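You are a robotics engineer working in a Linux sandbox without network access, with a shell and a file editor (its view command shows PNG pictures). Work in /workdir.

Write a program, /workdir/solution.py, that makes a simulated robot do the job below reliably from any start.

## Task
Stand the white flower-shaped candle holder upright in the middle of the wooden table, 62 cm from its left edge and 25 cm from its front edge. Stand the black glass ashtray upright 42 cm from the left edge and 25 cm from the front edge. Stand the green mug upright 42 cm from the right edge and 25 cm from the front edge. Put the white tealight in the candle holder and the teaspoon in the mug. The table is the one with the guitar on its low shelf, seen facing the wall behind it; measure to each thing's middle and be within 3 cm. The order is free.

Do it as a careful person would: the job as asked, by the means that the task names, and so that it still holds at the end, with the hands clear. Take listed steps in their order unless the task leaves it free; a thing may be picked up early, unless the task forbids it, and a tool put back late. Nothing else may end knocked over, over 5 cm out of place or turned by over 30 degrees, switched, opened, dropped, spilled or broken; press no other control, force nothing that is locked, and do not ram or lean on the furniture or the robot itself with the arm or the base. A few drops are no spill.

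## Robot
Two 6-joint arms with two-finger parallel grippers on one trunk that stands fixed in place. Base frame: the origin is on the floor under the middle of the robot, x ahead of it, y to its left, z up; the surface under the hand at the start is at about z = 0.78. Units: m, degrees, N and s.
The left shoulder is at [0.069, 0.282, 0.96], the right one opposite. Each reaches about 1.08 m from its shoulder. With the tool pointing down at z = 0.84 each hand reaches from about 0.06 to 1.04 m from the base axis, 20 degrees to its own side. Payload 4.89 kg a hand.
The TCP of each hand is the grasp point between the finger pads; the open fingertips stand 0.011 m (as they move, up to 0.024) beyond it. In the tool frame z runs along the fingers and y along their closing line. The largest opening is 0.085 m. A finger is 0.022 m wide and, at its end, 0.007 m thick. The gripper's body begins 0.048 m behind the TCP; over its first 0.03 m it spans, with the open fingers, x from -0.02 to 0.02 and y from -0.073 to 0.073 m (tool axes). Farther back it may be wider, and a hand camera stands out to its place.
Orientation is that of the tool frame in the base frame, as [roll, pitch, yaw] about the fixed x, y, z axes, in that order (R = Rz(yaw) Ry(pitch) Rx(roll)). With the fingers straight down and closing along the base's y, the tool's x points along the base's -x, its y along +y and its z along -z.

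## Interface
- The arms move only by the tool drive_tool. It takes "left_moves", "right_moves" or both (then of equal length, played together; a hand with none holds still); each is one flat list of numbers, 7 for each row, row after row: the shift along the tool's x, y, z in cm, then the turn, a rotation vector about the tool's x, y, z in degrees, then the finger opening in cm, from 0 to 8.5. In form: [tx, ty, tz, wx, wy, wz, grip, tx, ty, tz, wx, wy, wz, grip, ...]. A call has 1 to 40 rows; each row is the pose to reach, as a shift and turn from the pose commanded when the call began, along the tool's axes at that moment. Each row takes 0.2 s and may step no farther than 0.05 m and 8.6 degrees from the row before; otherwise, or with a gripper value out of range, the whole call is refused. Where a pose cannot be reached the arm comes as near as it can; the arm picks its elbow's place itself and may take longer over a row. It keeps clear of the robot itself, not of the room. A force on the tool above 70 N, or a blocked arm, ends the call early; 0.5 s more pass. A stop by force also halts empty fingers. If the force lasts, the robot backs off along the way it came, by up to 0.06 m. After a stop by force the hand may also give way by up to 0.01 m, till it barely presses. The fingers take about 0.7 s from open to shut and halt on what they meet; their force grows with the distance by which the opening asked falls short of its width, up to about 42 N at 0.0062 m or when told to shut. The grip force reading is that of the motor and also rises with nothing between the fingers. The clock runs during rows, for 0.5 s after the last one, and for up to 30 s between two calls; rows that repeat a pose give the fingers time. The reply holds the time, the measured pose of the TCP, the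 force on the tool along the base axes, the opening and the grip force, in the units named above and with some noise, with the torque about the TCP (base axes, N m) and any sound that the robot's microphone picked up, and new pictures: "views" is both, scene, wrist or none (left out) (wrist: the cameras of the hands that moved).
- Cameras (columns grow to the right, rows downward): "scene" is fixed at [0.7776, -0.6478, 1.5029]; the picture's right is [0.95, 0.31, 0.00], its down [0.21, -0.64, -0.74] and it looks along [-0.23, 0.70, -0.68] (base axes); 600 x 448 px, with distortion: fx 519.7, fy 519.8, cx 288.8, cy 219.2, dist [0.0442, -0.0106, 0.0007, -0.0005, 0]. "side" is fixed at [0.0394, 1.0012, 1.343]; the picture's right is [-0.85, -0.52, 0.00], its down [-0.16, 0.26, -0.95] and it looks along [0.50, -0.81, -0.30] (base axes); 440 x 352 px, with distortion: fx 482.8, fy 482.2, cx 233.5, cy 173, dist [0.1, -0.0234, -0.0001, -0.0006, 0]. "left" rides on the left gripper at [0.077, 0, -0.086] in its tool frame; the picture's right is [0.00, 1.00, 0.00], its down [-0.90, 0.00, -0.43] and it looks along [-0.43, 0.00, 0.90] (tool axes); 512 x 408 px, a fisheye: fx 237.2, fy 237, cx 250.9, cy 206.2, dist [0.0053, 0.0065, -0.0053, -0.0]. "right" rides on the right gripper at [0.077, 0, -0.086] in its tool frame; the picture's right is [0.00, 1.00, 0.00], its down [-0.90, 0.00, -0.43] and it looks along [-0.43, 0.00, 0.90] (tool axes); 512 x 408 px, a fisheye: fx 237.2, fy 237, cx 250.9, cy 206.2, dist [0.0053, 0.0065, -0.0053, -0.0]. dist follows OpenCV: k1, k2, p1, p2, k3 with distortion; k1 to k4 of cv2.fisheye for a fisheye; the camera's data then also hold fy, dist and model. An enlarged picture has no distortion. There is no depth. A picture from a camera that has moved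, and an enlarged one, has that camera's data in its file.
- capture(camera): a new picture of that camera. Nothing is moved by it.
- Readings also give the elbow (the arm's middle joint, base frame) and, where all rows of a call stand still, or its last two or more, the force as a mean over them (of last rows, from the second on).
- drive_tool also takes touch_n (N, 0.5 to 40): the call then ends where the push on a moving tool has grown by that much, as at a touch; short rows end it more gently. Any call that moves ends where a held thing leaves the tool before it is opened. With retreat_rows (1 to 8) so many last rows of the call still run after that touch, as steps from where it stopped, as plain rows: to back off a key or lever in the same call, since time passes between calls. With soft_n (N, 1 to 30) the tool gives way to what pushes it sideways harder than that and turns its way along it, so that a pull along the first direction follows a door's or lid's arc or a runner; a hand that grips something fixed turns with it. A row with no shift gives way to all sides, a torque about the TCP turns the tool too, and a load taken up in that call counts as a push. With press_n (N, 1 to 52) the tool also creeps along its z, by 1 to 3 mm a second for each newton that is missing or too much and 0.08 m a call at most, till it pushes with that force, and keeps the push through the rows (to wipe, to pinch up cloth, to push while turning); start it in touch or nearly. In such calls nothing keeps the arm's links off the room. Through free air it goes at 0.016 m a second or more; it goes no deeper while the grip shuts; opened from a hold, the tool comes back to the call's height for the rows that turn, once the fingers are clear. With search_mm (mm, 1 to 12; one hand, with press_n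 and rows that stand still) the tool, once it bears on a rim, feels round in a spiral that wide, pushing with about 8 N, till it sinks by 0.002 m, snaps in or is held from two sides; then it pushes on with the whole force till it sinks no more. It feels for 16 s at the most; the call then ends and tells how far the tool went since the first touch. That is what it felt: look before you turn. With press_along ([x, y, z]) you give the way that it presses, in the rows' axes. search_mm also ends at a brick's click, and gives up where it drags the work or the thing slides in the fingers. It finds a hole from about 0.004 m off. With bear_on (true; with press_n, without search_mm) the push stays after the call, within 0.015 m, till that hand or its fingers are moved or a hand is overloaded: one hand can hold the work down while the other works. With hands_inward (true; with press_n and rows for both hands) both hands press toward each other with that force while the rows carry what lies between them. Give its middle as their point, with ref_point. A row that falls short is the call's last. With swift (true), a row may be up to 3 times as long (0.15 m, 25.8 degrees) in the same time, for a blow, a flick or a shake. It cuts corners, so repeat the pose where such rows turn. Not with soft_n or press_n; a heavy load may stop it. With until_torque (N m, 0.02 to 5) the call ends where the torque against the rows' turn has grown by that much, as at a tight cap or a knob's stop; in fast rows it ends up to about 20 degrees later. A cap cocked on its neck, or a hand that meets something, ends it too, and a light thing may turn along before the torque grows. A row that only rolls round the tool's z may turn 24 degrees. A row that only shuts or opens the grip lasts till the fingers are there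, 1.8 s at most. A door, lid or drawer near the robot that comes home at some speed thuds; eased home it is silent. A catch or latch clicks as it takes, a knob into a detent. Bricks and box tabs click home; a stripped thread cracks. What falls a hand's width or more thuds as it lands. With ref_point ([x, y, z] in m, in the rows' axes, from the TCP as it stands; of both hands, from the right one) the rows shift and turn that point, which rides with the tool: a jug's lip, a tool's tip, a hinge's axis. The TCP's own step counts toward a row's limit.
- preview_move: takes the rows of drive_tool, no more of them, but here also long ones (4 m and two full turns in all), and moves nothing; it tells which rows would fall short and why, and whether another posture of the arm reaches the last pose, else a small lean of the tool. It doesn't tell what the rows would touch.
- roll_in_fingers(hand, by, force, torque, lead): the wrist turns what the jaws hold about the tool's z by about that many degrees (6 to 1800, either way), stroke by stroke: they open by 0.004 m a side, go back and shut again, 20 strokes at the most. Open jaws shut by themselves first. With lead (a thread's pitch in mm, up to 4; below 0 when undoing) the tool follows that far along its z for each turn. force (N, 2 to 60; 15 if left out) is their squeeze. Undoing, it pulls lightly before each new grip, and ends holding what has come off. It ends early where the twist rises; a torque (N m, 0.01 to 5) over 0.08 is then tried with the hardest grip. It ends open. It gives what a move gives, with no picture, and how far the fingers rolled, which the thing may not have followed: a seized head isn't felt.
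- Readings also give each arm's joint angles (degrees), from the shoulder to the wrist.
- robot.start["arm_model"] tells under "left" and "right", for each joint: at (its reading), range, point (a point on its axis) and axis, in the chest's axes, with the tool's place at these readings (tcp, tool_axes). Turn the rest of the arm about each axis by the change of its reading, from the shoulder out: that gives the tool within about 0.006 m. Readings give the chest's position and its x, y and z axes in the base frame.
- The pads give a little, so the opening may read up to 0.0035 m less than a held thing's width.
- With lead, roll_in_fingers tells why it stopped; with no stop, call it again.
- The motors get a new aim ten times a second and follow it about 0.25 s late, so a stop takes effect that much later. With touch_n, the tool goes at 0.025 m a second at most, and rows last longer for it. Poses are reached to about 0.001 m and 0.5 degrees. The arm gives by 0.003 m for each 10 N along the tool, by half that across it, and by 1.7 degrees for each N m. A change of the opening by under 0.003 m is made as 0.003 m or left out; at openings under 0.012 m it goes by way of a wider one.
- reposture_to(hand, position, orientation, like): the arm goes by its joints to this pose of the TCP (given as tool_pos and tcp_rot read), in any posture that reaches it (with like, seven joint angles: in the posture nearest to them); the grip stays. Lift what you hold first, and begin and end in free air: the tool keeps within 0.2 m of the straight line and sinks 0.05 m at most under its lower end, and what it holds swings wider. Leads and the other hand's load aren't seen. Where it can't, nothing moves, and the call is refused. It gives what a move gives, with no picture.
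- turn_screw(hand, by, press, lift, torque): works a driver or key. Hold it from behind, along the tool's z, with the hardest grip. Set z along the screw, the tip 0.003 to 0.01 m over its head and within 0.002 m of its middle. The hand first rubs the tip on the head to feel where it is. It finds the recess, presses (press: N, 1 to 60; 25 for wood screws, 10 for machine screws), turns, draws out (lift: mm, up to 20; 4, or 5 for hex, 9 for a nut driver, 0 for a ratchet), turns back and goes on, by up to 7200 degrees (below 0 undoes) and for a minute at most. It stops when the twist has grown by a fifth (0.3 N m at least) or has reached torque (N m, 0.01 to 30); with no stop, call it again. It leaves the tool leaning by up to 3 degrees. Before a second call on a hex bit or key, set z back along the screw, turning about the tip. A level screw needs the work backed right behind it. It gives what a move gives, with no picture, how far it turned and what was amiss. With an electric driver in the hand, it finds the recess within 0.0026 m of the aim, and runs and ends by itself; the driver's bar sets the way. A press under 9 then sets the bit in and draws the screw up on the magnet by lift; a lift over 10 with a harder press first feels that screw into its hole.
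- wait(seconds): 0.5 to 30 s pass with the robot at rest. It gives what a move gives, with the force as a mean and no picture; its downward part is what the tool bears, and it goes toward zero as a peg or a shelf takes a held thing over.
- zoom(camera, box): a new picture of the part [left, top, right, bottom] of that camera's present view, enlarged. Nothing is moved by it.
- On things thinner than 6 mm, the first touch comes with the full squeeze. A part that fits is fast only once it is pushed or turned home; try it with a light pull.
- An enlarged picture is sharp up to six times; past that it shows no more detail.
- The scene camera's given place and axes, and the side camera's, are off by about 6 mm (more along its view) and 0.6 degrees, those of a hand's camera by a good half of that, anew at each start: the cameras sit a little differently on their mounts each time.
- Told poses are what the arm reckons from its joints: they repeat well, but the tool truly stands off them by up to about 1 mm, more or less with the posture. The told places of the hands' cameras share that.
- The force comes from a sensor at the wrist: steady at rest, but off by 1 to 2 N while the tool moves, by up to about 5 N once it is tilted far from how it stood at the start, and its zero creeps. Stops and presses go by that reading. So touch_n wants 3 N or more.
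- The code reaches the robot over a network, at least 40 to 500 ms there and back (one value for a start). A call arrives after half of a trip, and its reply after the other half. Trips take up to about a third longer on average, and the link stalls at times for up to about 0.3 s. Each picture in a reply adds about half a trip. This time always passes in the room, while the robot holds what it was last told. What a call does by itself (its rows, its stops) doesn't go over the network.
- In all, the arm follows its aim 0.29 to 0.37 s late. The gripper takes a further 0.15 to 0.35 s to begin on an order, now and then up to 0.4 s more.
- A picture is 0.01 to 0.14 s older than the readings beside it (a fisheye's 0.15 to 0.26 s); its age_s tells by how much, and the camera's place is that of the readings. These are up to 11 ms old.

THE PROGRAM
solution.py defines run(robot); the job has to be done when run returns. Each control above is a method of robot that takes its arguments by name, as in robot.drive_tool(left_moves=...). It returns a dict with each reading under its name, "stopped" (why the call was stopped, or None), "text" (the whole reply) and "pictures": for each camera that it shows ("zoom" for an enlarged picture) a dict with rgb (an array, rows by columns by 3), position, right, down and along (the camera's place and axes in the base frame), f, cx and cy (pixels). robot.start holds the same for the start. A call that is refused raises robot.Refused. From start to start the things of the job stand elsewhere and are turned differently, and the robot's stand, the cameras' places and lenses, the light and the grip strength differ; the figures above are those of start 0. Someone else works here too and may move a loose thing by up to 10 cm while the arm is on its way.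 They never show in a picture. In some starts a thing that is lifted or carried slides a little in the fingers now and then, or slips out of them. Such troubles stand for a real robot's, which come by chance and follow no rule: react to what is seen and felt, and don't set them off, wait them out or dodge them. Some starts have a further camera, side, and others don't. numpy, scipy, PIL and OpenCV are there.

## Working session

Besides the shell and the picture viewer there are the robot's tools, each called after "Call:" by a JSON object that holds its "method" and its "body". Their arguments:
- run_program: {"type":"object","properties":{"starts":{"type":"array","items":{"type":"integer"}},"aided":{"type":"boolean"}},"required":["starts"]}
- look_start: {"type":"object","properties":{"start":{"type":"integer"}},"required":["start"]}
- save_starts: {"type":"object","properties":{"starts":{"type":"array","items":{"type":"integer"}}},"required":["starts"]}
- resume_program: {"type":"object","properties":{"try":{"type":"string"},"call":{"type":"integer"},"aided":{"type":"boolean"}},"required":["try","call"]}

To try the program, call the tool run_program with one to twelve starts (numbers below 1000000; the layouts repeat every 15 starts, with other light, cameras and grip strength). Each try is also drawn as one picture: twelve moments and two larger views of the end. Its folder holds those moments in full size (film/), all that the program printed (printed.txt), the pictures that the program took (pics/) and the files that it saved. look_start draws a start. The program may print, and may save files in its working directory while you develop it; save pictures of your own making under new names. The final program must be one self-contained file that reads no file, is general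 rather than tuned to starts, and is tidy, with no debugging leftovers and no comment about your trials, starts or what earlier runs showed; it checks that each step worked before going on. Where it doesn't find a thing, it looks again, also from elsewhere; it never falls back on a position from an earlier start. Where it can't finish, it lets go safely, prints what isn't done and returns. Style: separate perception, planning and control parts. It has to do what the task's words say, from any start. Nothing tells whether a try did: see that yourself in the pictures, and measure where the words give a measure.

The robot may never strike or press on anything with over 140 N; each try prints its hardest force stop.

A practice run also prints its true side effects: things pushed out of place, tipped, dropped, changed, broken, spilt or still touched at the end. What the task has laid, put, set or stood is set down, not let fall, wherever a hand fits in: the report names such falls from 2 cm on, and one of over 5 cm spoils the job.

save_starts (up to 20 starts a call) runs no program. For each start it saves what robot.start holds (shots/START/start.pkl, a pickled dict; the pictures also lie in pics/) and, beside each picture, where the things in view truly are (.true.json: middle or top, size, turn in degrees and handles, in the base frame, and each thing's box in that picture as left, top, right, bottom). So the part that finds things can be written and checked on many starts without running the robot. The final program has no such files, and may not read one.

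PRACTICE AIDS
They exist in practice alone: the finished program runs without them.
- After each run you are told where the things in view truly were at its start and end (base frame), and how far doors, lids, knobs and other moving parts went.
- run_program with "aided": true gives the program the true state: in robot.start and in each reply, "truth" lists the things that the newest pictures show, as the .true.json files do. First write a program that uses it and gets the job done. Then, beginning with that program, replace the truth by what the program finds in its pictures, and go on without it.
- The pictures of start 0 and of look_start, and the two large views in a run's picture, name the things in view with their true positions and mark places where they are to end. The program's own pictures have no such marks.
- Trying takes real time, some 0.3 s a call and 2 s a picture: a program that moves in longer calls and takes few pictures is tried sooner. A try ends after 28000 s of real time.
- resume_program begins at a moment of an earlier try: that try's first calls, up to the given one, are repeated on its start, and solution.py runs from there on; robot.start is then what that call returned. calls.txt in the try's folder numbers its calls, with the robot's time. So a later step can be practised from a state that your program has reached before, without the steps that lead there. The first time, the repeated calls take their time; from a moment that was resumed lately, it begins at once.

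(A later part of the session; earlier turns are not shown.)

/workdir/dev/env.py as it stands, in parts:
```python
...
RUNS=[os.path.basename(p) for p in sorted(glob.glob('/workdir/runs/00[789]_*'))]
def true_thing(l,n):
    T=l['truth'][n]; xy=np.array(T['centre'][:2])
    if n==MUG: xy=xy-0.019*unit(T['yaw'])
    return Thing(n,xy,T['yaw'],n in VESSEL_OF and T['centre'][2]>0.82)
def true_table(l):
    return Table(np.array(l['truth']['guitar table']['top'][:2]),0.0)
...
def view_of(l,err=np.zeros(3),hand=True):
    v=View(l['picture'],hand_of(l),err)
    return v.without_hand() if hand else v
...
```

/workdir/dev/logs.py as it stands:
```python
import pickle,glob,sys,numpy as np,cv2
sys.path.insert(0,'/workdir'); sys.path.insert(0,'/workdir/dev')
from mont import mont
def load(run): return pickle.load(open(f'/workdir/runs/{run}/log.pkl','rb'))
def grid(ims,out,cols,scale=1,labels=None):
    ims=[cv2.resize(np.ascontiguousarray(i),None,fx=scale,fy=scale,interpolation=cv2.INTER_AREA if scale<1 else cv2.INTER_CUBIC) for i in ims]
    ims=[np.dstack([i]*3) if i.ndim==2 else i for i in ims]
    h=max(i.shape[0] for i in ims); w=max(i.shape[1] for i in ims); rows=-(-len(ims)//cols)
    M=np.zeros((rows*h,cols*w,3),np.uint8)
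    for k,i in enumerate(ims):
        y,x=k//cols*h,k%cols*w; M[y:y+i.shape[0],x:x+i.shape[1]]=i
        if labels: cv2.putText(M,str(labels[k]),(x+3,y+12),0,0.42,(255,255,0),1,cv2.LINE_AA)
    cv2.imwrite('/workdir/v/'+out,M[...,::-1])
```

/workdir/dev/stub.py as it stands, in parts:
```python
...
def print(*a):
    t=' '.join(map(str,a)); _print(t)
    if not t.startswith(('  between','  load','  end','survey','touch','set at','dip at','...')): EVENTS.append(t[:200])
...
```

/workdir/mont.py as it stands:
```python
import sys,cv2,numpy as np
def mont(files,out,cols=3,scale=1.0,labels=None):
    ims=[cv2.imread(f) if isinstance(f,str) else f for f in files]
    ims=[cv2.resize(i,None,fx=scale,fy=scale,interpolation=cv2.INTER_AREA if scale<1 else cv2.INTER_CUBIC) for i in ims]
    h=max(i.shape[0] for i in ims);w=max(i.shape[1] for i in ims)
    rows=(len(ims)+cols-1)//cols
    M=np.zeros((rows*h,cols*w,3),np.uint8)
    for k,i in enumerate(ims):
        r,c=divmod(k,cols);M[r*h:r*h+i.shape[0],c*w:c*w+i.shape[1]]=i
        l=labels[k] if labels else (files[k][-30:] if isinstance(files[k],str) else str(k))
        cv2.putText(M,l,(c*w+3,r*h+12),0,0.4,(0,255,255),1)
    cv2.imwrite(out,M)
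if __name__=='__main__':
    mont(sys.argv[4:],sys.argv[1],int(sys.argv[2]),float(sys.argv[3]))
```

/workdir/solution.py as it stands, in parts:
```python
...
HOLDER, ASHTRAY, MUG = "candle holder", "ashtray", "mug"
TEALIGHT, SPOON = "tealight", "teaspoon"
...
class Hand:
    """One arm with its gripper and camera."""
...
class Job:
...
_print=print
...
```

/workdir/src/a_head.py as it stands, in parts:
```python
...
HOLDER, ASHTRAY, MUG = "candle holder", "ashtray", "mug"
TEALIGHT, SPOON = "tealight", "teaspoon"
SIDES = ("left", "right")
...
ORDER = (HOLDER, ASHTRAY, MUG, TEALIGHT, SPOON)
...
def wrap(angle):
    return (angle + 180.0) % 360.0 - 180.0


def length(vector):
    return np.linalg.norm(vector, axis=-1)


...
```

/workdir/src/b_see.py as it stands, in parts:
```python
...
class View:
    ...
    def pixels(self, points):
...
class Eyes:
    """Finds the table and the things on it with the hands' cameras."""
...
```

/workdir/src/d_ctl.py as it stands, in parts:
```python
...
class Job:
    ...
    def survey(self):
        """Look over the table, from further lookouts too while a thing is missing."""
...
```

```bash
cd /workdir && cat src/d_ctl.py; cat dev/env.py; cat dev/stub.py | head -80
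```

```text
# ============================================================================
# Control
# ============================================================================

class Hand:
    """One arm with its gripper and camera."""

    MOST_ROWS = 39              # and one to settle
    SHUT_ON_NOTHING = 0.0012

    def __init__(self, robot, side):
        self.robot, self.side, self.arm = robot, side, Arm(side, robot.start)
        self.reading = robot.start
        self.asked_opening = FULL_OPENING
        self.is_holding = False
        self.trail = []         # the poses passed since the last grasp

    @property
    def pose(self):
        axes = Rotation.from_euler("xyz", self.reading[self.side + "_tcp_rot"], degrees=True).as_matrix()
        return self.arm.pose_of(np.array(self.reading[self.side + "_tool_pos"]), axes)

    @property
    def opening(self):
        return self.reading[self.side + "_finger_gap"]

    def call(self, control, **arguments):
        try:
            return getattr(self.robot, control)(**arguments)
        except self.robot.Refused as refusal:
            raise Setback(f"{control} was refused: {refusal}") from refusal

    def picture(self):
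        return self.call("capture", camera=self.side)["pictures"][self.side]

    def enlarged(self, box):
        return self.call("zoom", camera=self.side, box=box)["pictures"]["zoom"]

    def send(self, poses, **options):
        here = self.pose
        axes = tool_axes(here)
        shifts = (poses[:, :3] - here[:3]) @ axes * 100
        turns = np.degrees(Rotation.from_matrix(axes.T @ tool_axes(poses)).as_rotvec())
        rows = np.column_stack([shifts, turns, np.full(len(poses), self.asked_opening * 100)])
        self.reading = self.call("drive_tool", **{self.side + "_moves": rows.ravel().tolist()}, **options)

    def follow(self, path, touch=None):
        """Go through the poses.  With touch (N) stop at a contact, and tell whether there was one."""
        while len(path):
            path = in_steps([self.pose, *path], 0.045, 8.0)
            part, path = path[:self.MOST_ROWS], path[self.MOST_ROWS:]
            if touch:
                self.send(part, touch_n=touch)
            else:
                self.send(np.vstack([part, part[-1]]))
            errors = (part - self.pose) * [1, 1, 1, 0.002, 0.002, 0.002]
            self.trail.extend(part[:length(errors).argmin() + 1])
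            self.check_hold()
            stopped = self.reading["stopped"]
            if stopped and touch and "blocked" not in stopped:
                return True
            if stopped or length(errors[-1]) > 0.012:
                raise Mishandling(f"the {self.side} arm did not get to its pose ({stopped or 'it fell short'})")
        return False

    def go(self, pose, step=0.02):
        self.follow(in_steps([self.pose, pose], step))

    def travel(self, pose):
        self.follow(self.arm.travel_path(self.pose, pose))

    def feel(self, pose, step=0.005, force=5.0):
        """Go toward a pose; True if something resists twice at the same place and so ends the way."""
        stopped_at = None
        while self.follow(in_steps([self.pose, pose], step), force):
            if stopped_at is not None and length(self.pose[:3] - stopped_at[:3]) < 0.002:
                return True
            stopped_at, step, force = self.pose, min(step, 0.002), min(force, 3.5)
        return False

    def lower(self, depth):
        """Feel the way straight down; True if the hand or its load comes to rest on something."""
        return self.feel(shifted(self.pose, -UP * depth), 0.002, 3.0)

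    def set_opening(self, opening):
        self.asked_opening = opening
        self.send(self.pose[None])

    def grasp(self, grips):
        self.set_opening(0.0)
        if not grips.width[0] <= self.opening <= grips.width[1]:
            raise Mishandling(f"the fingers shut to {self.opening * 1000:.0f} mm, which is no hold on it")
        if grips.slack:
            self.asked_opening = self.opening - grips.slack
        self.is_holding, self.trail = True, [self.pose]

    def release(self, opening):
        self.is_holding = False
        self.set_opening(opening)

    def check_hold(self):
        is_empty = self.opening < self.SHUT_ON_NOTHING or self.reading[self.side + "_finger_force"] < 3.0
        if self.is_holding and (is_empty or "left the tool" in (self.reading["stopped"] or "")):
            self.is_holding = False
            raise Setback(f"it slipped out of the {self.side} hand")


class Job:
    MOST_ROUNDS = 24

    def __init__(self, robot):
        self.hands = {side: Hand(robot, side) for side in SIDES}
        self.planner = Planner({side: hand.arm for side, hand in self.hands.items()})
        self.eyes = Eyes(self.hands)
        self.world = None
        self.working_side = SIDES[0]

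    def run(self):
        self.survey()
        for _ in range(self.MOST_ROUNDS):
            move = self.world and self.planner.next_move(self.world)
            if not move:
                break
            self.attempt(move)
            self.survey()
        for hand in self.hands_in_turn():
            self.despite_setbacks(hand.travel, hand.arm.rest)
        self.report()

    def report(self):
        undone = [name for name in ORDER if not (self.world and self.planner.is_done(self.world, name, TOLERANCE))]
        for name in undone:
            is_seen = self.world and name in self.world.things
            print(f"Not done: the {name} " + ("is not in its place." if is_seen else "was not found."))
        if not undone:
            print("The table is laid.")

    @staticmethod
    def despite_setbacks(step, *arguments):
        try:
            return step(*arguments)
        except Setback as setback:
            print(f"Going on, though {setback}.")
            return None

    def hands_in_turn(self):
        """The hand that worked last comes first, since it may be on the other's side."""
        return sorted(self.hands.values(), key=lambda hand: hand.side != self.working_side)

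    def survey(self):
        """Look over the table, from further lookouts too while a thing is missing."""
        found = {}
        for station in LOOKOUTS:
            for hand in self.hands_in_turn():
                hand.asked_opening = FULL_OPENING
                self.despite_setbacks(hand.travel, hand.arm.lookout(self.world and self.world.table, station))
            self.world = self.despite_setbacks(self.eyes.survey, found) or self.world and World(self.world.table, found)
            found = self.world.things if self.world else {}
            if len(found) == len(ORDER):
                break

    # ---- one move -------------------------------------------------------------

    def attempt(self, move):
        self.working_side = move.arm.side
        hand, idle = self.hands_in_turn()
        try:
            idle.travel(idle.arm.rest)
            move = self.approach(hand, move)
            self.take(hand, move)
            move = self.carry(hand, move)
            if move.goal.into == MUG:
                self.dip_spoon(hand, move)
            else:
                self.set_down(hand, move)
        except Setback as setback:
            print(f"The {move.thing.name}: {setback}.")
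            if isinstance(setback, Mishandling):
                self.planner.failures.append(move)
            if hand.is_holding:
                self.despite_setbacks(hand.follow, hand.trail[:0:-1])
            if hand.is_holding:
                self.despite_setbacks(hand.lower, hand.pose[2] - hand.trail[0][2] + 0.02)
        self.despite_setbacks(self.let_go, hand, move.grips)

    def look_again(self, hand, name, held=None):
        """Bring a thing's place up to date."""
        self.world = self.world.including(self.eyes.close_look(hand, self.world, name, held))
        return self.world.things[name]

    def approach(self, hand, move):
        """Hover over the thing and look again, until it is where the grip expects it."""
        hand.asked_opening = move.grips.opening
        for _ in range(4):
            hand.travel(hand.arm.hover_over(move.pick_pose, move.grips.run_up))
            self.look_again(hand, move.thing.name)
            earlier, move = move, self.planner.revised(self.world, move, hand.pose)
            if move is None:
                self.planner.failures.append(earlier)
                raise Setback("it cannot be taken as planned")
            change = move.pick_pose - earlier.pick_pose
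            if length(change[:3]) < 0.02 and length(change[3:]) < 12:
                return move
        raise Setback("it does not stay in one place")

    def take(self, hand, move):
        pose, grips = move.pick_pose, move.grips
        hand.go(backed_off(pose, grips.run_up))
        if length(self.look_again(hand, move.thing.name).xy - move.thing.xy) > 0.016:
            raise Setback("it has been moved")
        if hand.feel(shifted(pose, UP * 0.005) if grips.ease else pose):
            raise Mishandling("the fingers met something on the way in")
        if grips.ease:
            if not hand.lower(0.02):
                raise Mishandling("the fingers did not find the table")
            hand.go(shifted(hand.pose, UP * grips.ease))
        hand.grasp(grips)

    def carry(self, hand, move):
        """Bring the thing over its spot, or beside its vessel, which is then looked at once more."""
        for _ in range(3):
            hand.go(move.path[0], 0.008)
            hand.follow(move.path[1:])
            if not move.goal.into:
                return move
            vessel = self.look_again(hand, move.goal.into, held=move.thing.name)
            if length(vessel.xy - move.target) < 0.016:
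                return replace(move, target=vessel.xy)
            move = self.planner.is_done(self.world, vessel.name) and self.planner.rerouted(self.world, move)
            if not move:
                break
        raise Setback("its vessel has been moved")

    @staticmethod
    def set_down(hand, move):
        pose = move.place_pose
        height = hand.pose[2] - pose[2]
        hand.go(shifted(pose, UP * height), 0.012)
        if not hand.lower(height + 0.015):
            raise Mishandling("nothing bears it where it is to stand")

    def dip_spoon(self, hand, move):
        dip = SpoonDip(move)
        hand.follow(dip.swing(hand.pose))
        if hand.feel(dip.inside, force=3.5):
            raise Mishandling("it met the mug's rim")
        if not self.eyes.is_behind_mug_wall(hand, dip.tip_at(hand.pose)):
            raise Mishandling("it is not in the mug's mouth")
        if not hand.feel(shifted(dip.bottom, UP * 0.012), force=3.5):
            hand.lower(0.02)

    @staticmethod
    def let_go(hand, grips):
        """Open the fingers, unless they are empty, and draw them away."""
        if hand.opening > hand.SHUT_ON_NOTHING:
            hand.release(max(grips.opening, min(hand.opening + 0.006, FULL_OPENING)))
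        hand.go(backed_off(hand.pose, grips.run_up), 0.01)


def run(robot):
    Job(robot).run()
import sys,pickle,glob,time,os
sys.path.insert(0,'/workdir/dev')
from logs import *
from types import SimpleNamespace as NS
for f in ('a_head','b_see','c_plan'): exec(compile(open(f'/workdir/src/{f}.py').read(),f,'exec'))
RUNS=[os.path.basename(p) for p in sorted(glob.glob('/workdir/runs/00[789]_*'))]
def true_thing(l,n):
    T=l['truth'][n]; xy=np.array(T['centre'][:2])
    if n==MUG: xy=xy-0.019*unit(T['yaw'])
    return Thing(n,xy,T['yaw'],n in VESSEL_OF and T['centre'][2]>0.82)
def true_table(l):
    return Table(np.array(l['truth']['guitar table']['top'][:2]),0.0)
def hand_of(l): return NS(side=l['side'],pose=l['pose'],opening=l['opening'],picture=lambda:l['picture'])
def view_of(l,err=np.zeros(3),hand=True):
    v=View(l['picture'],hand_of(l),err)
    return v.without_hand() if hand else v
def calib(L):
    return {s:mount_error(view_of([l for l in L if l['tag']=='survey' and l['side']==s][0],hand=False)) for s in SIDES}
def shown(v):
    im=v.picture['rgb'].copy(); m=np.isnan(v.colours[...,0]); im[m]=im[m]//2+np.array([0,60,60],np.uint8); return im
def draw(im,v,pts,col=(0,255,0)):
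    for u in v.pixels(pts): 
        if abs(u).max()<5000: cv2.circle(im,(int(u[0]*8),int(u[1]*8)),5,col,-1,cv2.LINE_AA,3)


# ---- practice stand-in for perception
import pickle
NAMES={'tealight holder':HOLDER,'glass ashtray':ASHTRAY,'mug':MUG,'unlit tealight':TEALIGHT,'teaspoon':SPOON}
LOG=[]; CALLS=[]; TRUTH={}
class Spy:
    def __init__(s,r): s._r=r; s.Refused=r.Refused; s.start=r.start; s.note(r.start)
    def note(s,rep):
        for t in rep.get('truth') or []:
            k=NAMES.get(t['name'],t['name']); o=TRUTH.get(k)
            if o and 'centre' in t and 'size' in t and k not in HELD and np.linalg.norm(np.subtract(o['centre'],t['centre']))>0.006: print('  MOVED',k,o['centre'],t['centre'],o['yaw'],t['yaw'],t['tilt'],'t',rep.get('time'))
            TRUTH[k]=t
    def __getattr__(s,n):
        def f(**kw):
            rep=getattr(s._r,n)(**kw); s.note(rep); CALLS.append((n,{k:v for k,v in rep.items() if k not in('pictures','truth','arm_model')},{k:TRUTH[k] for k in NAMES.values() if k in TRUTH}))
            if n=='drive_tool' and rep['stopped'] and 'as much as was asked' not in rep['stopped']: print('  STOP',rep['time'],rep['stopped'])
            if n=='drive_tool':
                for l in rep['text'].split('\n'):
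                    if 'sound' in l or 'short' in l or 'heard' in l: print('  TEXT',rep['time'],l)
            return rep
        return f
HELD=set(); EVENTS=[]
_print=print
def print(*a):
    t=' '.join(map(str,a)); _print(t)
    if not t.startswith(('  between','  load','  end','survey','touch','set at','dip at','...')): EVENTS.append(t[:200])
class View:
    def __init__(s,picture,pose,opening): s.picture,s.pose,s.opening=picture,pose,opening
def logv(tag,hand,v):
    LOG.append(dict(tag=tag,side=hand.side,picture=v.picture,pose=v.pose,opening=v.opening,truth=dict(TRUTH),time=hand.reading['time']))
def proj(pic,P):
    d=np.asarray(P)-pic['position']; x,y,z=d@np.array(pic['right']),d@np.array(pic['down']),d@np.array(pic['along'])
    r=np.hypot(x,y)+1e-12; t=np.arctan2(r,z); return np.array([pic['f']*x/r*t+pic['cx'],pic['f']*y/r*t+pic['cy']])
class Eyes:
    def __init__(s,start,hands): s.hands=hands; s.n=0
    def first_table(s):
        c=TRUTH['guitar table']['top']; return Table(0,c[0]-0.25,c[0]+0.25,c[1]-0.622,c[1]+0.622)
    def world(s):
        t=s.first_table(); w=World(t); c=TRUTH['guitar table']['top']
        for n in NAMES.values():
            T=TRUTH[n]; xy=np.array(T['centre'][:2])
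            if n==MUG: xy=xy-0.019*unit(T['yaw'])
            w.things[n]=Thing(n,xy,T['yaw'],n in VESSEL_OF and T['centre'][2]>0.82 and length(xy-w.things[VESSEL_OF[n]].xy)<0.04)
            if n==SPOON and w.things[n].inside: w.things[n].xy=w.things[MUG].xy
        w.clutter=np.array([[c[0]+0.176,c[1]-0.25,0.845,0.05],[c[0]+0.16,c[1]-0.33,0.845,0.015]])
        return w
    def survey(s,world):
        s.n+=1
        for h in s.hands.values():
            v=h.picture(); logv('survey',h,v)
            for n in NAMES.values():
                c=np.array(TRUTH[n]['centre']); cy=TRUTH['guitar table']['top'][1]
                if (c[1]>cy)==(h.side=='left') and (s.n==1 or n in HELD):
                    u=proj(v.picture,c); half=237*0.11/length(c-v.picture['position'])
                    logv('survey_zoom:'+n,h,h.enlarged([int(max(u[0]-half,0)),int(max(u[1]-half,0)),int(min(u[0]+half,512)),int(min(u[1]+half,408))]))
        HELD.clear()
        print('survey',s.hands['left'].reading['time'],{n[:6]:(TRUTH[n]['centre'],TRUTH[n]['tilt']) for n in NAMES.values()})
        return s.world()
    def close_look(s,hand,world,name,held=None):
        logv(('carry:' if held else 'hover:')+str(name),hand,hand.picture())
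        if held: s.rel(hand,held,'end'); w=s.world(); w.things[held]=world.things[held]; return w
        return s.world()
    def rel(s,hand,n,tag):
        T=TRUTH[n]; R=tool_axes(hand.pose); f=lambda p:np.round(R.T@(np.array(p)-hand.pose[:3])*1000).astype(int).tolist()
        print(f"  {tag} {n} {hand.side} t={hand.reading['time']} in hand",f(T['centre']),[f(p) for p in T.get('handles',[])],'tilt',T['tilt'],'relyaw',round(wrap(T['yaw']-hand.pose[3])),'gap',hand.opening,'F',hand.reading[hand.side+'_wrist_force'])
    def last_look(s,hand,world,move):
        logv('runup:'+move.thing.name,hand,hand.picture())
        if length(s.world().things[move.thing.name].xy-move.thing.xy)>0.008: raise Setback('it has been moved')
    def check_between_fingers(s,hand,world,move):
        logv('between:'+move.thing.name,hand,hand.picture()); s.rel(hand,move.thing.name,'between'); HELD.add(move.thing.name)
    def check_load(s,hand,world,move):
        logv('load:'+move.thing.name,hand,hand.picture()); s.rel(hand,move.thing.name,'load')
def run(robot):
    try: Job(Spy(robot)).run()
    finally:
        pickle.dump(LOG,open('log.pkl','wb')); pickle.dump(CALLS,open('calls.pkl','wb')); _print('\n'.join(EVENTS))
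```

```bash
cd /workdir && cat dev/logs.py; cat dev/tclose.py | head -60; cat dev/tsurvey.py | head -60; ls runs; python3 - <<'E'
import pickle
L=pickle.load(open('runs/009_start0/log.pkl','rb')) if __import__('os').path.exists('runs/009_start0/log.pkl') else None
print(L and [(l['tag'],l['side']) for l in L])
E
```

```text
import pickle,glob,sys,numpy as np,cv2
sys.path.insert(0,'/workdir'); sys.path.insert(0,'/workdir/dev')
from mont import mont
def load(run): return pickle.load(open(f'/workdir/runs/{run}/log.pkl','rb'))
def grid(ims,out,cols,scale=1,labels=None):
    ims=[cv2.resize(np.ascontiguousarray(i),None,fx=scale,fy=scale,interpolation=cv2.INTER_AREA if scale<1 else cv2.INTER_CUBIC) for i in ims]
    ims=[np.dstack([i]*3) if i.ndim==2 else i for i in ims]
    h=max(i.shape[0] for i in ims); w=max(i.shape[1] for i in ims); rows=-(-len(ims)//cols)
    M=np.zeros((rows*h,cols*w,3),np.uint8)
    for k,i in enumerate(ims):
        y,x=k//cols*h,k%cols*w; M[y:y+i.shape[0],x:x+i.shape[1]]=i
        if labels: cv2.putText(M,str(labels[k]),(x+3,y+12),0,0.42,(255,255,0),1,cv2.LINE_AA)
    cv2.imwrite('/workdir/v/'+out,M[...,::-1])
exec(open('/workdir/dev/env.py').read())
from collections import defaultdict
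R=defaultdict(list)
for r in RUNS:
    L=load(r); C=calib(L)
    for l in L:
        kind,_,n=l['tag'].partition(':')
        if kind not in('hover','runup','carry') or n=='None': continue
        T=true_thing(l,n); spots=true_table(l).grid(0.008,0.0); spots=spots[length(spots-T.xy)<0.17]
        for mode,e in (('raw',np.zeros(3)),('cal',C[l['side']]),('cal2',C[l['side']]-[-0.0004,0,0.0027])):
            v=view_of(l,e).without([true_thing(l,o) for o in ORDER if o!=n and not(kind=='carry' and o in VESSEL_OF)])
            S=sorted(search(v,n,spots),key=lambda s:-s[1])
            if not S: print('none',r,l['tag']); continue
            s,m=S[0]; d=turned(s.xy-T.xy,-l['pose'][3])*1000; false=max([x[1] for x in S if length(x[0].xy-T.xy)>0.03],default=0)
            R[kind,n,mode].append([*d,m,false,wrap(s.heading-T.heading) if n==SPOON else 0])
            if mode=='cal2' and (length(d)>5 or m<0.55): print(r,l['tag'],np.round(d),round(m,2),l['truth'][n]['tilt'])
for k in sorted(R):
    a=np.array(R[k]); print(*k,len(a),'mean',np.round(a[:,:2].mean(0),1),'sd',np.round(a[:,:2].std(0),1),'max',round(length(a[:,:2]).max(),1),'match',np.round([a[:,2].min(),np.median(a[:,2])],2),'false',round(a[:,3].max(),2),'hd',round(abs(a[:,4]).max(),1))
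exec(open('/workdir/dev/env.py').read())
from collections import defaultdict
R=defaultdict(list)
for r in RUNS:
    L=load(r); C=calib(L); S=[l for l in L if l['tag']=='survey']
    for k,(a,b) in enumerate(zip(S[::2],S[1::2])):
        views=[view_of(l,C[l['side']]) for l in (a,b)]; tab=true_table(a); spots=tab.grid(0.008,0.0); t=time.time()
        for n in (MUG,ASHTRAY,HOLDER,TEALIGHT,SPOON):
            T=true_thing(b,n); sights=[]
            for v in views:
                near=spots[length(spots-v.position[:2])<np.min([length(spots-u.position[:2]) for u in views],0)+0.10]
                sights+=[(s,m,v) for s,m in search(v,n,near)]
            sights.sort(key=lambda s:-s[1])
            good=[s for s in sights if length(s[0].xy-T.xy)<0.03]; false=[s for s in sights if length(s[0].xy-T.xy)>=0.03]
            fm=false[0][1] if false else 0
            if T.inside: R[n,'in'].append([0,0,0,sights[0][1] if sights else 0,0]); continue
            if not good: print('MISSED',r,k,n,T); continue
            s,m,v=good[0]; hd=0
            if n==MUG: s.heading,sh=mug_heading(v,s.xy)
            if n in (MUG,SPOON): hd=wrap(s.heading-T.heading)
            d=(s.xy-T.xy)*1000
            R[n,'out'].append([*d,m,fm,hd])
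            if length(d)>10 or m-fm<0.12 or abs(hd)>20: print(r,k,n,np.round(d),round(m,2),round(fm,2),np.round(false[0][0].xy-a['truth']['guitar table']['top'][:2],2) if false else '',round(hd))
            views=[v.without([s]) for v in views]
print(time.time()-t)
for k in sorted(R):
    a=np.array(R[k]); print(*k,len(a),'mean',np.round(a[:,:2].mean(0),1),'sd',np.round(a[:,:2].std(0),1),'max',round(length(a[:,:2]).max(),1),'match',np.round([a[:,2].min(),np.median(a[:,2])],2),'false',np.round([np.median(a[:,3]),a[:,3].max()],2),'hd',round(abs(a[:,4]).max(),1))
002_start0
003_start0
004_start0
005_start0
006_start0
007_start0
008_start1
008_start2
008_start3
008_start4
009_start10
009_start11
009_start12
009_start13
009_start14
009_start5
009_start6
009_start7
009_start8
009_start9
010_start0
010_start10
010_start13
010_start4
011_start14
011_start19
011_start4
011_start5
011_start6
011_start8
None
```

```bash
cd /workdir && cat > dev/teyes.py <<'E'
exec(open('/workdir/dev/env.py').read())
for r in RUNS[:int(sys.argv[1])]:
    L=load(r); idx=[i for i,l in enumerate(L) if l['tag']=='survey']
    hands={s:NS(side=s) for s in SIDES}; eyes=Eyes(hands)
    for k,(ia,ib) in enumerate(zip(idx[::2],idx[1::2])):
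        end=idx[2*k+2] if 2*k+2<len(idx) else len(L)
        Z=[l for l in L[:end] if l['tag'].startswith('survey_zoom')][::-1]
        for i in (ia,ib):
            l=L[i]; h=hands[l['side']]; h.pose=l['pose']; h.opening=l['opening']; h.picture=(lambda l=l:l['picture'])
            def enl(box,l=l):
                v=view_of(l); c=np.array([(box[0]+box[2])/2,(box[1]+box[3])/2])
                zs=[z for z in Z if z['side']==l['side']] or Z
                return min(zs,key=lambda z:length(v.pixels(z['picture']['position']+np.array(z['picture']['along']))-c))['picture']
            h.enlarged=enl
        t=time.process_time(); w=eyes.survey({}); t=time.process_time()-t
        out=[]
        for n in ORDER:
            T=true_thing(L[ib],n); s=w.things.get(n)
            if s is None: out.append(n[:5]+' MISSING'); continue
            out.append(f"{n[:5]} {length(s.xy-T.xy)*1000:.0f}"+(f"/{wrap(s.heading-T.heading):.0f}" if n in(MUG,SPOON) else '')+(' IN' if s.inside else '')+(' WRONG' if s.inside!=T.inside else ''))
        print(r,k,f'{t:.1f}s',np.round((w.table.middle-true_table(L[ib]).middle)*1000),round(w.table.yaw,1),out,len(w.clutter))
E
python3 dev/teyes.py 15
```

```text
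007_start0 0 0.9s [-3. -1.] -0.3 ['candl 1', 'ashtr 3', 'mug 3/0', 'teali 4', 'teasp 5/2'] 11
007_start0 1 0.7s [-3. -1.] -0.2 ['candl 1', 'ashtr 2', 'mug 3/0', 'teali 4', 'teasp 5/2'] 12
007_start0 2 0.6s [-3. -1.] -0.2 ['candl 2', 'ashtr 2', 'mug 4/-6', 'teali 3', 'teasp MISSING'] 14
007_start0 3 0.8s [-3. -1.] -0.2 ['candl 1', 'ashtr 2', 'mug 4/-6', 'teali 4', 'teasp 19/-3 IN'] 12
007_start0 4 0.8s [-3. -1.] -0.2 ['candl 2', 'ashtr 2', 'mug 4/-6', 'teali 3', 'teasp 18/-3 IN'] 14
007_start0 5 0.8s [-3. -1.] -0.2 ['candl 2', 'ashtr 2', 'mug 3/-1', 'teali 4 IN', 'teasp 18/-3 IN'] 10
008_start1 0 0.7s [-3.  2.] -0.1 ['candl 1', 'ashtr 1', 'mug 1/0', 'teali 3', 'teasp 2/1'] 12
008_start1 1 0.7s [-3.  2.] -0.1 ['candl 1', 'ashtr 2', 'mug 1/0', 'teali 3', 'teasp 2/1'] 10
008_start1 2 0.6s [-3.  2.] -0.1 ['candl 1', 'ashtr 1', 'mug 2/-1', 'teali 3', 'teasp 2/1'] 12
008_start1 3 0.7s [-3.  2.] -0.1 ['candl 1', 'ashtr 1', 'mug 2/-6', 'teali 4', 'teasp MISSING'] 12
008_start1 4 0.7s [-3.  2.] -0.1 ['candl 2', 'ashtr 1', 'mug 1/-1', 'teali 3', 'teasp MISSING'] 13
008_start1 5 0.7s [-3.  2.] -0.1 ['candl 3', 'ashtr 1', 'mug 1/-6', 'teali 3', 'teasp MISSING'] 11
008_start1 6 0.6s [-3.  2.] -0.1 ['candl 3', 'ashtr 1', 'mug 1/-1', 'teali 6 IN', 'teasp MISSING'] 13
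008_start2 0 0.6s [-1.  2.] -0.1 ['candl 1', 'ashtr 5', 'mug 1/0', 'teali 1', 'teasp MISSING'] 9
008_start2 1 0.6s [-2.  2.] -0.1 ['candl 2', 'ashtr 4', 'mug 1/0', 'teali 1', 'teasp MISSING'] 12
008_start2 2 0.6s [-2.  2.] -0.1 ['candl 2', 'ashtr 4', 'mug 1/-2', 'teali 1', 'teasp MISSING'] 11
008_start2 3 0.6s [-2.  2.] -0.1 ['candl 2', 'ashtr 4', 'mug 1/-2', 'teali 5 IN', 'teasp MISSING'] 11
008_start2 4 0.6s [-2.  2.] -0.2 ['candl 1', 'ashtr 3', 'mug 0/-2', 'teali 4 IN', 'teasp MISSING'] 9
008_start2 5 0.6s [-2.  2.] -0.1 ['candl 2', 'ashtr 3', 'mug 1/-2', 'teali 4 IN', 'teasp MISSING'] 7
008_start3 0 0.6s [-1. -4.] 0.2 ['candl 2', 'ashtr 2', 'mug 5/0', 'teali 3', 'teasp MISSING'] 10
008_start3 1 0.7s [-1. -3.] 0.2 ['candl 2', 'ashtr 2', 'mug 4/-1', 'teali 3', 'teasp MISSING'] 10
008_start3 2 0.7s [-1. -3.] 0.2 ['candl 2', 'ashtr 2', 'mug 4/-1', 'teali 3', 'teasp MISSING'] 9
008_start3 3 0.7s [-1. -3.] 0.2 ['candl 2', 'ashtr 2', 'mug 4/-1', 'teali 3', 'teasp MISSING'] 10
008_start3 4 0.7s [-1. -3.] 0.2 ['candl 4', 'ashtr 2', 'mug 4/-1', 'teali 2', 'teasp MISSING'] 10
008_start3 5 0.7s [-1. -2.] 0.2 ['candl 5', 'ashtr 2', 'mug 5/-1', 'teali 8 IN', 'teasp MISSING'] 11
008_start3 6 0.7s [-1. -2.] 0.1 ['candl 4', 'ashtr 2', 'mug 5/-6', 'teali 7 IN', 'teasp MISSING'] 7
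008_start4 0 0.7s [-4.  2.] -0.1 ['candl 4', 'ashtr 2', 'mug 1/0', 'teali 6', 'teasp 4/2'] 5
008_start4 1 0.6s [-4.  2.] -0.1 ['candl 4', 'ashtr 3', 'mug 3/-5', 'teali 6', 'teasp MISSING'] 8
008_start4 2 0.6s [-4.  2.] -0.1 ['candl 4', 'ashtr 2', 'mug 2/-5', 'teali 7', 'teasp MISSING'] 5
008_start4 3 0.7s [-4.  2.] -0.1 ['candl 6', 'ashtr 2', 'mug 3/-5', 'teali 7', 'teasp MISSING'] 6
008_start4 4 0.6s [-4.  2.] -0.1 ['candl 5', 'ashtr 1', 'mug 3/-5', 'teali 7', 'teasp MISSING'] 6
008_start4 5 0.6s [-4.  2.] -0.1 ['candl 4', 'ashtr 1', 'mug 3/-5', 'teali 8 IN', 'teasp MISSING'] 5
009_start10 0 0.7s [-5. -1.] 0.0 ['candl 4', 'ashtr 2', 'mug 3/-5', 'teali 3', 'teasp 2/-1'] 12
009_start10 1 0.8s [-5. -2.] 0.1 ['candl 3', 'ashtr 1', 'mug 3/-5', 'teali 3', 'teasp MISSING'] 11
009_start10 2 0.7s [-6. -1.] 0.1 ['candl 3', 'ashtr 2', 'mug 4/0', 'teali 3', 'teasp MISSING'] 12
009_start10 3 0.7s [-5. -1.] 0.1 ['candl 3', 'ashtr 2', 'mug 3/-5', 'teali 3', 'teasp MISSING'] 11
009_start10 4 0.8s [-5. -1.] 0.0 ['candl 4', 'ashtr 3', 'mug 3/-5', 'teali 3', 'teasp MISSING'] 13
009_start10 5 0.8s [-5. -1.] 0.0 ['candl 4', 'ashtr 3', 'mug 4/0', 'teali 7 IN', 'teasp MISSING'] 11
009_start11 0 0.6s [-3. -4.] 0.1 ['candl 2', 'ashtr 2', 'mug 3/0', 'teali 7', 'teasp MISSING'] 12
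009_start11 1 0.7s [-3. -4.] 0.1 ['candl 5', 'ashtr 2', 'mug 3/0', 'teali 6', 'teasp 1/-2'] 12
009_start11 2 0.6s [-3. -4.] 0.1 ['candl 6', 'ashtr 3', 'mug 3/0', 'teali 7', 'teasp MISSING'] 12
009_start11 3 0.7s [-3. -4.] 0.1 ['candl 6', 'ashtr 4', 'mug 3/0', 'teali 6', 'teasp 0/-2'] 11
009_start11 4 0.6s [-3. -4.] 0.1 ['candl 6', 'ashtr 3', 'mug 4/-2', 'teali 6', 'teasp 0/-2'] 8
009_start11 5 0.7s [-3. -4.] 0.1 ['candl 6', 'ashtr 4', 'mug 4/-2', 'teali 2 IN', 'teasp 0/-2'] 8
009_start11 6 0.6s [-3. -4.] 0.1 ['candl 5', 'ashtr 4', 'mug 4/-2', 'teali 2 IN', 'teasp MISSING'] 9
009_start12 0 0.7s [-3. -5.] -0.1 ['candl 3', 'ashtr 2', 'mug 5/0', 'teali 2', 'teasp 6/2'] 11
009_start12 1 0.7s [-3. -5.] -0.1 ['candl 4', 'ashtr 3', 'mug 6/-1', 'teali 2', 'teasp 6/2'] 9
009_start12 2 0.7s [-3. -4.] -0.1 ['candl 4', 'ashtr 6', 'mug 7/-1', 'teali 3', 'teasp 48/-23'] 12
009_start12 3 0.8s [-3. -4.] -0.1 ['candl 4', 'ashtr 3', 'mug 7/-1', 'teali 3', 'teasp MISSING'] 7
009_start12 4 0.8s [-3. -4.] -0.1 ['candl 3', 'ashtr 3', 'mug 7/-1', 'teali 3', 'teasp MISSING'] 12
009_start12 5 0.8s [-3. -4.] -0.0 ['candl 4', 'ashtr 3', 'mug 7/-1', 'teali 2', 'teasp MISSING'] 10
009_start12 6 0.7s [-3. -4.] -0.0 ['candl 4', 'ashtr 3', 'mug 7/-1', 'teali 14 IN', 'teasp MISSING'] 10
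009_start13 0 0.7s [-2. -5.] -0.3 ['candl 2', 'ashtr 3', 'mug 5/0', 'teali 3', 'teasp 2/0'] 10
009_start13 1 0.7s [-1. -5.] -0.3 ['candl 4', 'ashtr 3', 'mug 5/-5', 'teali 3', 'teasp 2/0'] 8
009_start13 2 0.7s [-1. -5.] -0.2 ['candl 4', 'ashtr 4', 'mug 5/0', 'teali 3', 'teasp 2/0'] 9
009_start13 3 0.8s [-1. -5.] -0.2 ['candl 3', 'ashtr 4', 'mug 6/-2', 'teali 3', 'teasp MISSING'] 9
009_start13 4 0.8s [-1. -5.] -0.2 ['candl 4', 'ashtr 4', 'mug 6/-2', 'teali 9 IN', 'teasp MISSING'] 11
009_start13 5 0.8s [-1. -5.] -0.2 ['candl 4', 'ashtr 4', 'mug 6/-7', 'teali 9 IN', 'teasp MISSING'] 7
009_start14 0 0.6s [-0. -2.] -0.2 ['candl 1', 'ashtr 2', 'mug 2/0', 'teali 3', 'teasp MISSING'] 13
009_start14 1 0.8s [-0. -2.] -0.2 ['candl 1', 'ashtr 3', 'mug 3/-5', 'teali 3', 'teasp MISSING'] 11
009_start14 2 0.8s [-0. -3.] -0.2 ['candl 1', 'ashtr 5', 'mug 4/-5', 'teali 3', 'teasp MISSING'] 9
009_start14 3 0.8s [-0. -2.] -0.2 ['candl 1', 'ashtr 1', 'mug 3/-5', 'teali 3', 'teasp MISSING'] 10
009_start5 0 0.8s [-3. -3.] -0.1 ['candl 4', 'ashtr 2', 'mug 2/-5', 'teali 5', 'teasp MISSING'] 10
009_start5 1 0.7s [-3. -3.] -0.1 ['candl 4', 'ashtr 3', 'mug 3/-5', 'teali 5', 'teasp MISSING'] 9
009_start5 2 0.7s [-3. -3.] -0.1 ['candl 6', 'ashtr 4', 'mug 3/-5', 'teali 7', 'teasp MISSING'] 10
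009_start5 3 0.7s [-3. -3.] -0.1 ['candl 4', 'ashtr 4', 'mug 3/-5', 'teali 6', 'teasp MISSING'] 10
009_start5 4 0.8s [-3. -3.] -0.1 ['candl 5', 'ashtr 4', 'mug 3/-5', 'teali 6', 'teasp MISSING'] 10
009_start5 5 0.7s [-3. -3.] -0.1 ['candl 5', 'ashtr 5', 'mug 2/-5', 'teali 6', 'teasp MISSING'] 10
009_start5 6 0.8s [-3. -3.] -0.1 ['candl 4', 'ashtr 4', 'mug 2/-5', 'teali 6', 'teasp 16/3 IN'] 10
009_start5 7 0.7s [-3. -3.] -0.1 ['candl 5', 'ashtr 4', 'mug 2/-5', 'teali 6', 'teasp 16/3 IN'] 9
009_start5 8 0.9s [-3. -3.] -0.1 ['candl 6', 'ashtr 3', 'mug 2/-5', 'teali 6 IN', 'teasp 16/3 IN'] 9
009_start5 9 1.0s [-3. -3.] -0.0 ['candl 6', 'ashtr 6', 'mug 2/-5', 'teali 6 IN', 'teasp 16/3 IN'] 7
009_start6 0 0.7s [-2. -2.] -0.1 ['candl 1', 'ashtr 3', 'mug 3/0', 'teali 2', 'teasp MISSING'] 13
009_start6 1 0.6s [-2. -1.] -0.1 ['candl 3', 'ashtr 3', 'mug 3/0', 'teali 2', 'teasp MISSING'] 8
009_start6 2 0.7s [-2. -1.] -0.1 ['candl 3', 'ashtr 3', 'mug 3/0', 'teali 3', 'teasp MISSING'] 12
009_start6 3 0.6s [-2. -1.] -0.1 ['candl 2', 'ashtr 3', 'mug 3/-4', 'teali 2', 'teasp MISSING'] 8
009_start6 4 0.6s [-2. -1.] -0.1 ['candl 2', 'ashtr 3', 'mug 3/-4', 'teali 4 IN', 'teasp MISSING'] 7
009_start7 0 0.6s [-3. -0.] -0.2 ['candl 4', 'ashtr 4', 'mug 0/0', 'teali 2', 'teasp MISSING'] 13
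009_start7 1 0.7s [-3. -0.] -0.3 ['candl 4', 'ashtr 3', 'mug 2/0', 'teali 2', 'teasp MISSING'] 14
009_start7 2 0.6s [-3. -1.] -0.3 ['candl 4', 'ashtr 2', 'mug 2/-5', 'teali 2', 'teasp 3/-2'] 10
009_start7 3 0.6s [-3. -1.] -0.2 ['candl 4', 'ashtr 7', 'mug 2/-5', 'teali 2', 'teasp MISSING'] 8
009_start7 4 0.6s [-3. -0.] -0.2 ['candl 1', 'ashtr 3', 'mug 1/-5', 'teali 2', 'teasp MISSING'] 10
009_start7 5 0.7s [-3. -0.] -0.2 ['candl 2', 'ashtr 7', 'mug 2/0', 'teali 6 IN', 'teasp MISSING'] 11
009_start7 6 0.6s [-3. -0.] -0.2 ['candl 2', 'ashtr 1', 'mug 1/-5', 'teali 4 IN', 'teasp MISSING'] 10
009_start8 0 0.6s [-3.  1.] 0.0 ['candl 2', 'ashtr 2', 'mug 2/0', 'teali 4', 'teasp 3/1'] 7
009_start8 1 0.6s [-4.  2.] -0.0 ['candl 2', 'ashtr 2', 'mug 3/-6', 'teali 4', 'teasp 3/3'] 7
009_start8 2 0.6s [-4.  2.] -0.0 ['candl 2', 'ashtr 2', 'mug 3/-6', 'teali 4', 'teasp MISSING'] 8
009_start8 3 0.6s [-4.  2.] -0.0 ['candl 4', 'ashtr 1', 'mug 2/-6', 'teali 4', 'teasp MISSING'] 9
009_start8 4 0.6s [-4.  2.] -0.0 ['candl 4', 'ashtr 2', 'mug 2/64', 'teali 4', 'teasp MISSING'] 6
009_start8 5 0.6s [-4.  2.] -0.0 ['candl 4', 'ashtr 1', 'mug 2/-6', 'teali 6 IN', 'teasp MISSING'] 6
009_start8 6 0.6s [-3.  2.] -0.0 ['candl 4', 'ashtr 1', 'mug 2/-6', 'teali 6 IN', 'teasp MISSING'] 7
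009_start9 0 0.7s [-2.  5.] -0.3 ['candl 2', 'ashtr 8', 'mug 2/0', 'teali 7', 'teasp 2/-1'] 9
009_start9 1 0.6s [-2.  5.] -0.3 ['candl 2', 'ashtr 8', 'mug 1/-1', 'teali 6', 'teasp 1/-1'] 10
009_start9 2 0.7s [-2.  5.] -0.3 ['candl 2', 'ashtr 8', 'mug 1/-6', 'teali 7', 'teasp MISSING'] 7
009_start9 3 0.7s [-2.  5.] -0.3 ['candl 3', 'ashtr 8', 'mug 1/-6', 'teali 6', 'teasp MISSING'] 9
009_start9 4 0.7s [-2.  5.] -0.3 ['candl 4', 'ashtr 3', 'mug 1/-6', 'teali 7', 'teasp MISSING'] 10
009_start9 5 0.7s [-2.  5.] -0.3 ['candl 3', 'ashtr 3', 'mug 1/-6', 'teali 7 IN', 'teasp MISSING'] 9
```

```bash
cd /workdir && python3 - <<'E'
exec(open('/workdir/dev/env.py').read())
L=load('008_start2')
for l in L[:8]:
    p=l['picture']; print(l['tag'],l['side'],p['rgb'].shape,np.round(p['along'],2),p['f'],p['cx'],p['cy'],p.get('model'))
E
```

```text
survey left (408, 512, 3) [ 0.61  0.   -0.79] 237.2 250.9 206.2 fisheye
survey_zoom:candle holder left (512, 512, 3) [ 0.61  0.   -0.79] 858.6 691.7 548.0 None
survey_zoom:ashtray left (512, 512, 3) [ 0.61  0.   -0.79] 974.9 -158.0 483.8 None
survey_zoom:tealight left (512, 512, 3) [ 0.61  0.   -0.79] 893.1 108.6 641.8 None
survey right (408, 512, 3) [ 0.61 -0.   -0.79] 237.2 250.9 206.2 fisheye
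survey_zoom:mug right (512, 512, 3) [ 0.61 -0.   -0.79] 847.0 -4.4 580.4 None
survey_zoom:teaspoon right (512, 512, 3) [ 0.61 -0.   -0.79] 725.5 -184.7 678.4 None
hover:candle holder left (408, 512, 3) [-0.26 -0.45 -0.85] 237.2 250.9 206.2 fisheye
```

```bash
cd /workdir && python3 - <<'E'
s=open('dev/teyes.py').read()
s=s.replace("z['picture']['position']+np.array(z['picture']['along'])","ray(z['picture'])")
s=s.replace("for r in RUNS","def ray(p): h,w=p['rgb'].shape[:2]; return p['position']+np.array(p['along'])+np.array(p['right'])*(w/2-p['cx'])/p['f']+np.array(p['down'])*(h/2-p['cy'])/p['f']\nfor r in RUNS")
s=s.replace("        print(r,k,","        if k==0 or 2*k+2>=len(idx): print(r,k,")
open('dev/teyes.py','w').write(s)
E
python3 dev/teyes.py 15 | cut -c1-150
```

```text
007_start0 0 0.8s [-3. -1.] -0.3 ['candl 1', 'ashtr 3', 'mug 3/0', 'teali 4', 'teasp 5/2'] 11
007_start0 5 0.7s [-3. -1.] -0.2 ['candl 2', 'ashtr 2', 'mug 3/-1', 'teali 4 IN', 'teasp 18/-3 IN'] 10
008_start1 0 0.6s [-3.  2.] -0.1 ['candl 1', 'ashtr 1', 'mug 1/0', 'teali 3', 'teasp 2/1'] 12
008_start1 6 0.7s [-3.  2.] -0.1 ['candl 3', 'ashtr 1', 'mug 1/-1', 'teali 6 IN', 'teasp 23/2 IN'] 13
008_start2 0 0.6s [-1.  2.] -0.1 ['candl 1', 'ashtr 5', 'mug 1/0', 'teali 1', 'teasp 7/-0'] 9
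008_start2 5 0.7s [-2.  2.] -0.1 ['candl 2', 'ashtr 3', 'mug 1/-2', 'teali 4 IN', 'teasp 15/5 IN'] 7
008_start3 0 0.6s [-1. -4.] 0.2 ['candl 2', 'ashtr 2', 'mug 5/0', 'teali 3', 'teasp 2/1'] 9
008_start3 6 0.8s [-1. -2.] 0.1 ['candl 4', 'ashtr 2', 'mug 5/-6', 'teali 7 IN', 'teasp 13/5 IN'] 7
008_start4 0 0.6s [-4.  2.] -0.1 ['candl 4', 'ashtr 2', 'mug 1/0', 'teali 6', 'teasp 4/2'] 5
008_start4 5 0.7s [-4.  2.] -0.1 ['candl 4', 'ashtr 1', 'mug 3/-5', 'teali 8 IN', 'teasp 17/0 IN'] 5
009_start10 0 0.6s [-5. -1.] 0.0 ['candl 4', 'ashtr 2', 'mug 3/-5', 'teali 3', 'teasp 2/-1'] 12
009_start10 5 0.7s [-5. -1.] 0.0 ['candl 4', 'ashtr 3', 'mug 4/0', 'teali 7 IN', 'teasp 20/3 IN'] 11
009_start11 0 0.6s [-3. -4.] 0.1 ['candl 2', 'ashtr 2', 'mug 3/0', 'teali 7', 'teasp 7/4'] 11
009_start11 6 0.7s [-3. -4.] 0.1 ['candl 5', 'ashtr 4', 'mug 4/-2', 'teali 2 IN', 'teasp 20/0 IN'] 9
009_start12 0 0.6s [-3. -5.] -0.1 ['candl 3', 'ashtr 2', 'mug 5/0', 'teali 2', 'teasp 6/2'] 11
009_start12 6 0.7s [-3. -4.] -0.0 ['candl 4', 'ashtr 3', 'mug 7/-1', 'teali 14 IN', 'teasp 27/2 IN'] 10
009_start13 0 0.6s [-2. -5.] -0.3 ['candl 2', 'ashtr 3', 'mug 5/0', 'teali 3', 'teasp 2/0'] 10
009_start13 5 0.8s [-1. -5.] -0.2 ['candl 4', 'ashtr 4', 'mug 6/-7', 'teali 9 IN', 'teasp 11/-2 IN'] 7
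009_start14 0 0.6s [-0. -2.] -0.2 ['candl 1', 'ashtr 2', 'mug 2/0', 'teali 3', 'teasp MISSING'] 13
009_start14 3 0.7s [-0. -2.] -0.2 ['candl 1', 'ashtr 1', 'mug 3/-5', 'teali 3', 'teasp 14/-1 IN'] 10
009_start5 0 0.7s [-3. -3.] -0.1 ['candl 4', 'ashtr 2', 'mug 2/-5', 'teali 5', 'teasp 1/1'] 8
009_start5 9 0.9s [-3. -3.] -0.0 ['candl 6', 'ashtr 6', 'mug 2/-5', 'teali 6 IN', 'teasp 16/3 IN'] 7
009_start6 0 0.6s [-2. -2.] -0.1 ['candl 1', 'ashtr 3', 'mug 3/0', 'teali 2', 'teasp 2/2'] 12
009_start6 4 0.7s [-2. -1.] -0.1 ['candl 2', 'ashtr 3', 'mug 3/-4', 'teali 4 IN', 'teasp 2/2'] 7
009_start7 0 0.7s [-3. -0.] -0.2 ['candl 4', 'ashtr 4', 'mug 0/0', 'teali 2', 'teasp 4/-1'] 12
009_start7 6 0.7s [-3. -0.] -0.2 ['candl 2', 'ashtr 1', 'mug 1/-5', 'teali 4 IN', 'teasp 22/-1 IN'] 10
009_start8 0 0.7s [-3.  1.] 0.0 ['candl 2', 'ashtr 2', 'mug 2/0', 'teali 4', 'teasp 3/1'] 7
009_start8 6 0.6s [-3.  2.] -0.0 ['candl 4', 'ashtr 1', 'mug 2/-6', 'teali 6 IN', 'teasp 16/-4 IN'] 7
009_start9 0 0.7s [-2.  5.] -0.3 ['candl 2', 'ashtr 8', 'mug 2/0', 'teali 7', 'teasp 2/-1'] 9
009_start9 5 0.8s [-2.  5.] -0.3 ['candl 3', 'ashtr 3', 'mug 1/-6', 'teali 7 IN', 'teasp 17/3 IN'] 9
```

```bash
cd /workdir && cat > dev/spy.py <<'E'


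# ---- development wrapper: logs only, the program above does not see the truth
import pickle, sys, time as _time, traceback
NAMES={'tealight holder':HOLDER,'glass ashtray':ASHTRAY,'mug':MUG,'unlit tealight':TEALIGHT,'teaspoon':SPOON}
CALLS=[]; TRUTH={}; EVENTS=[]; STATE=dict(t=0.0,held=None); _print=print
def print(*a):
    t=f"[{STATE['t']:.0f}s c{len(CALLS)}] "+' '.join(map(str,a)); _print(t)
    if 'survey' not in t: EVENTS.append(t[:170])
class Spy:
    def __init__(s,r):
        s._r=r; s.Refused=r.Refused; s.note(r.start); s.start={k:v for k,v in r.start.items() if k!='truth'}
        CALLS.append(dict(name='start',kw={},reply=s.start,truth=dict(TRUTH),stack=[]))
    def note(s,rep):
        STATE['t']=rep.get('time',STATE['t'])
        for t in rep.get('truth') or []:
            k=NAMES.get(t['name'],t['name']); o=TRUTH.get(k)
            if o and 'centre' in t and 'size' in t and k!=STATE['held'] and np.linalg.norm(np.subtract(o['centre'],t['centre']))>0.008: print('  MOVED',k,o['centre'],t['centre'],t['tilt'])
            TRUTH[k]=t
    def __getattr__(s,n):
        def f(**kw):
            stack=[x.name for x in traceback.extract_stack()[:-1]]; stack=stack[stack.index('run'):]
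            try: rep=getattr(s._r,n)(**kw)
            except s.Refused as e:
                CALLS.append(dict(name=n,kw=kw,refused=str(e),truth=dict(TRUTH),stack=stack)); raise
            s.note(rep); rep={k:v for k,v in rep.items() if k!='truth'}
            CALLS.append(dict(name=n,kw=kw,reply=rep,truth=dict(TRUTH),stack=stack))
            if n=='drive_tool':
                if rep['stopped'] and 'as much as was asked' not in rep['stopped']: print('  STOP',stack[-5:-3],rep['stopped'])
                for l in rep['text'].split('\n'):
                    if 'sound' in l or 'short' in l or 'heard' in l: print('  TEXT',stack[-5:-3],l)
            return rep
        return f
_attempt=Job.attempt; _survey=Job.survey
def attempt(self,move):
    print(f"> {move.thing.name} {move.arm.side} {'in' if move.goal.into else np.round(move.goal.spot,2)} cost {move.cost:.1f}")
    STATE['held']=None; _attempt(self,move)
_grasp=Hand.grasp; _take=Job.take
def take(self,hand,move):
    def grasp(s,g): STATE['held']=move.thing.name; _grasp(s,g)
    Hand.grasp=grasp; return _take(self,hand,move)
def survey(self):
    n=len(CALLS); _survey(self); w=self.world; n=sum(c['name']=='capture' for c in CALLS[n:])
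    if n>2: print('  looked from',n//2,'lookouts; missing',[x for x in ORDER if not w or x not in w.things])
    print('survey',w and {k[:5]:(np.round(v.xy,3).tolist(),round(v.heading),v.inside) for k,v in w.things.items()})
Job.attempt=attempt; Job.survey=survey; Job.take=take
def run(robot):
    try: Job(Spy(robot)).run()
    finally:
        pickle.dump(CALLS,open('calls.pkl','wb')); _print('-----\n'+'\n'.join(EVENTS))
E
cat > dev/build.sh <<'E'
#!/bin/sh
# usage: build.sh [spy]
cd /workdir
python3 - "$1" <<'P'
import sys
parts=[open(f'src/{f}.py').read().strip('\n') for f in ('a_head','b_see','c_plan','d_ctl')]
s='\n\n\n'.join(parts)+'\n'
if sys.argv[1]=='spy': s+=open('dev/spy.py').read()
open('solution.py','w').write(s)
P
python3 -m py_compile solution.py && wc -l solution.py
E
chmod +x dev/build.sh; dev/build.sh spy
```

```text
1575 solution.py
```

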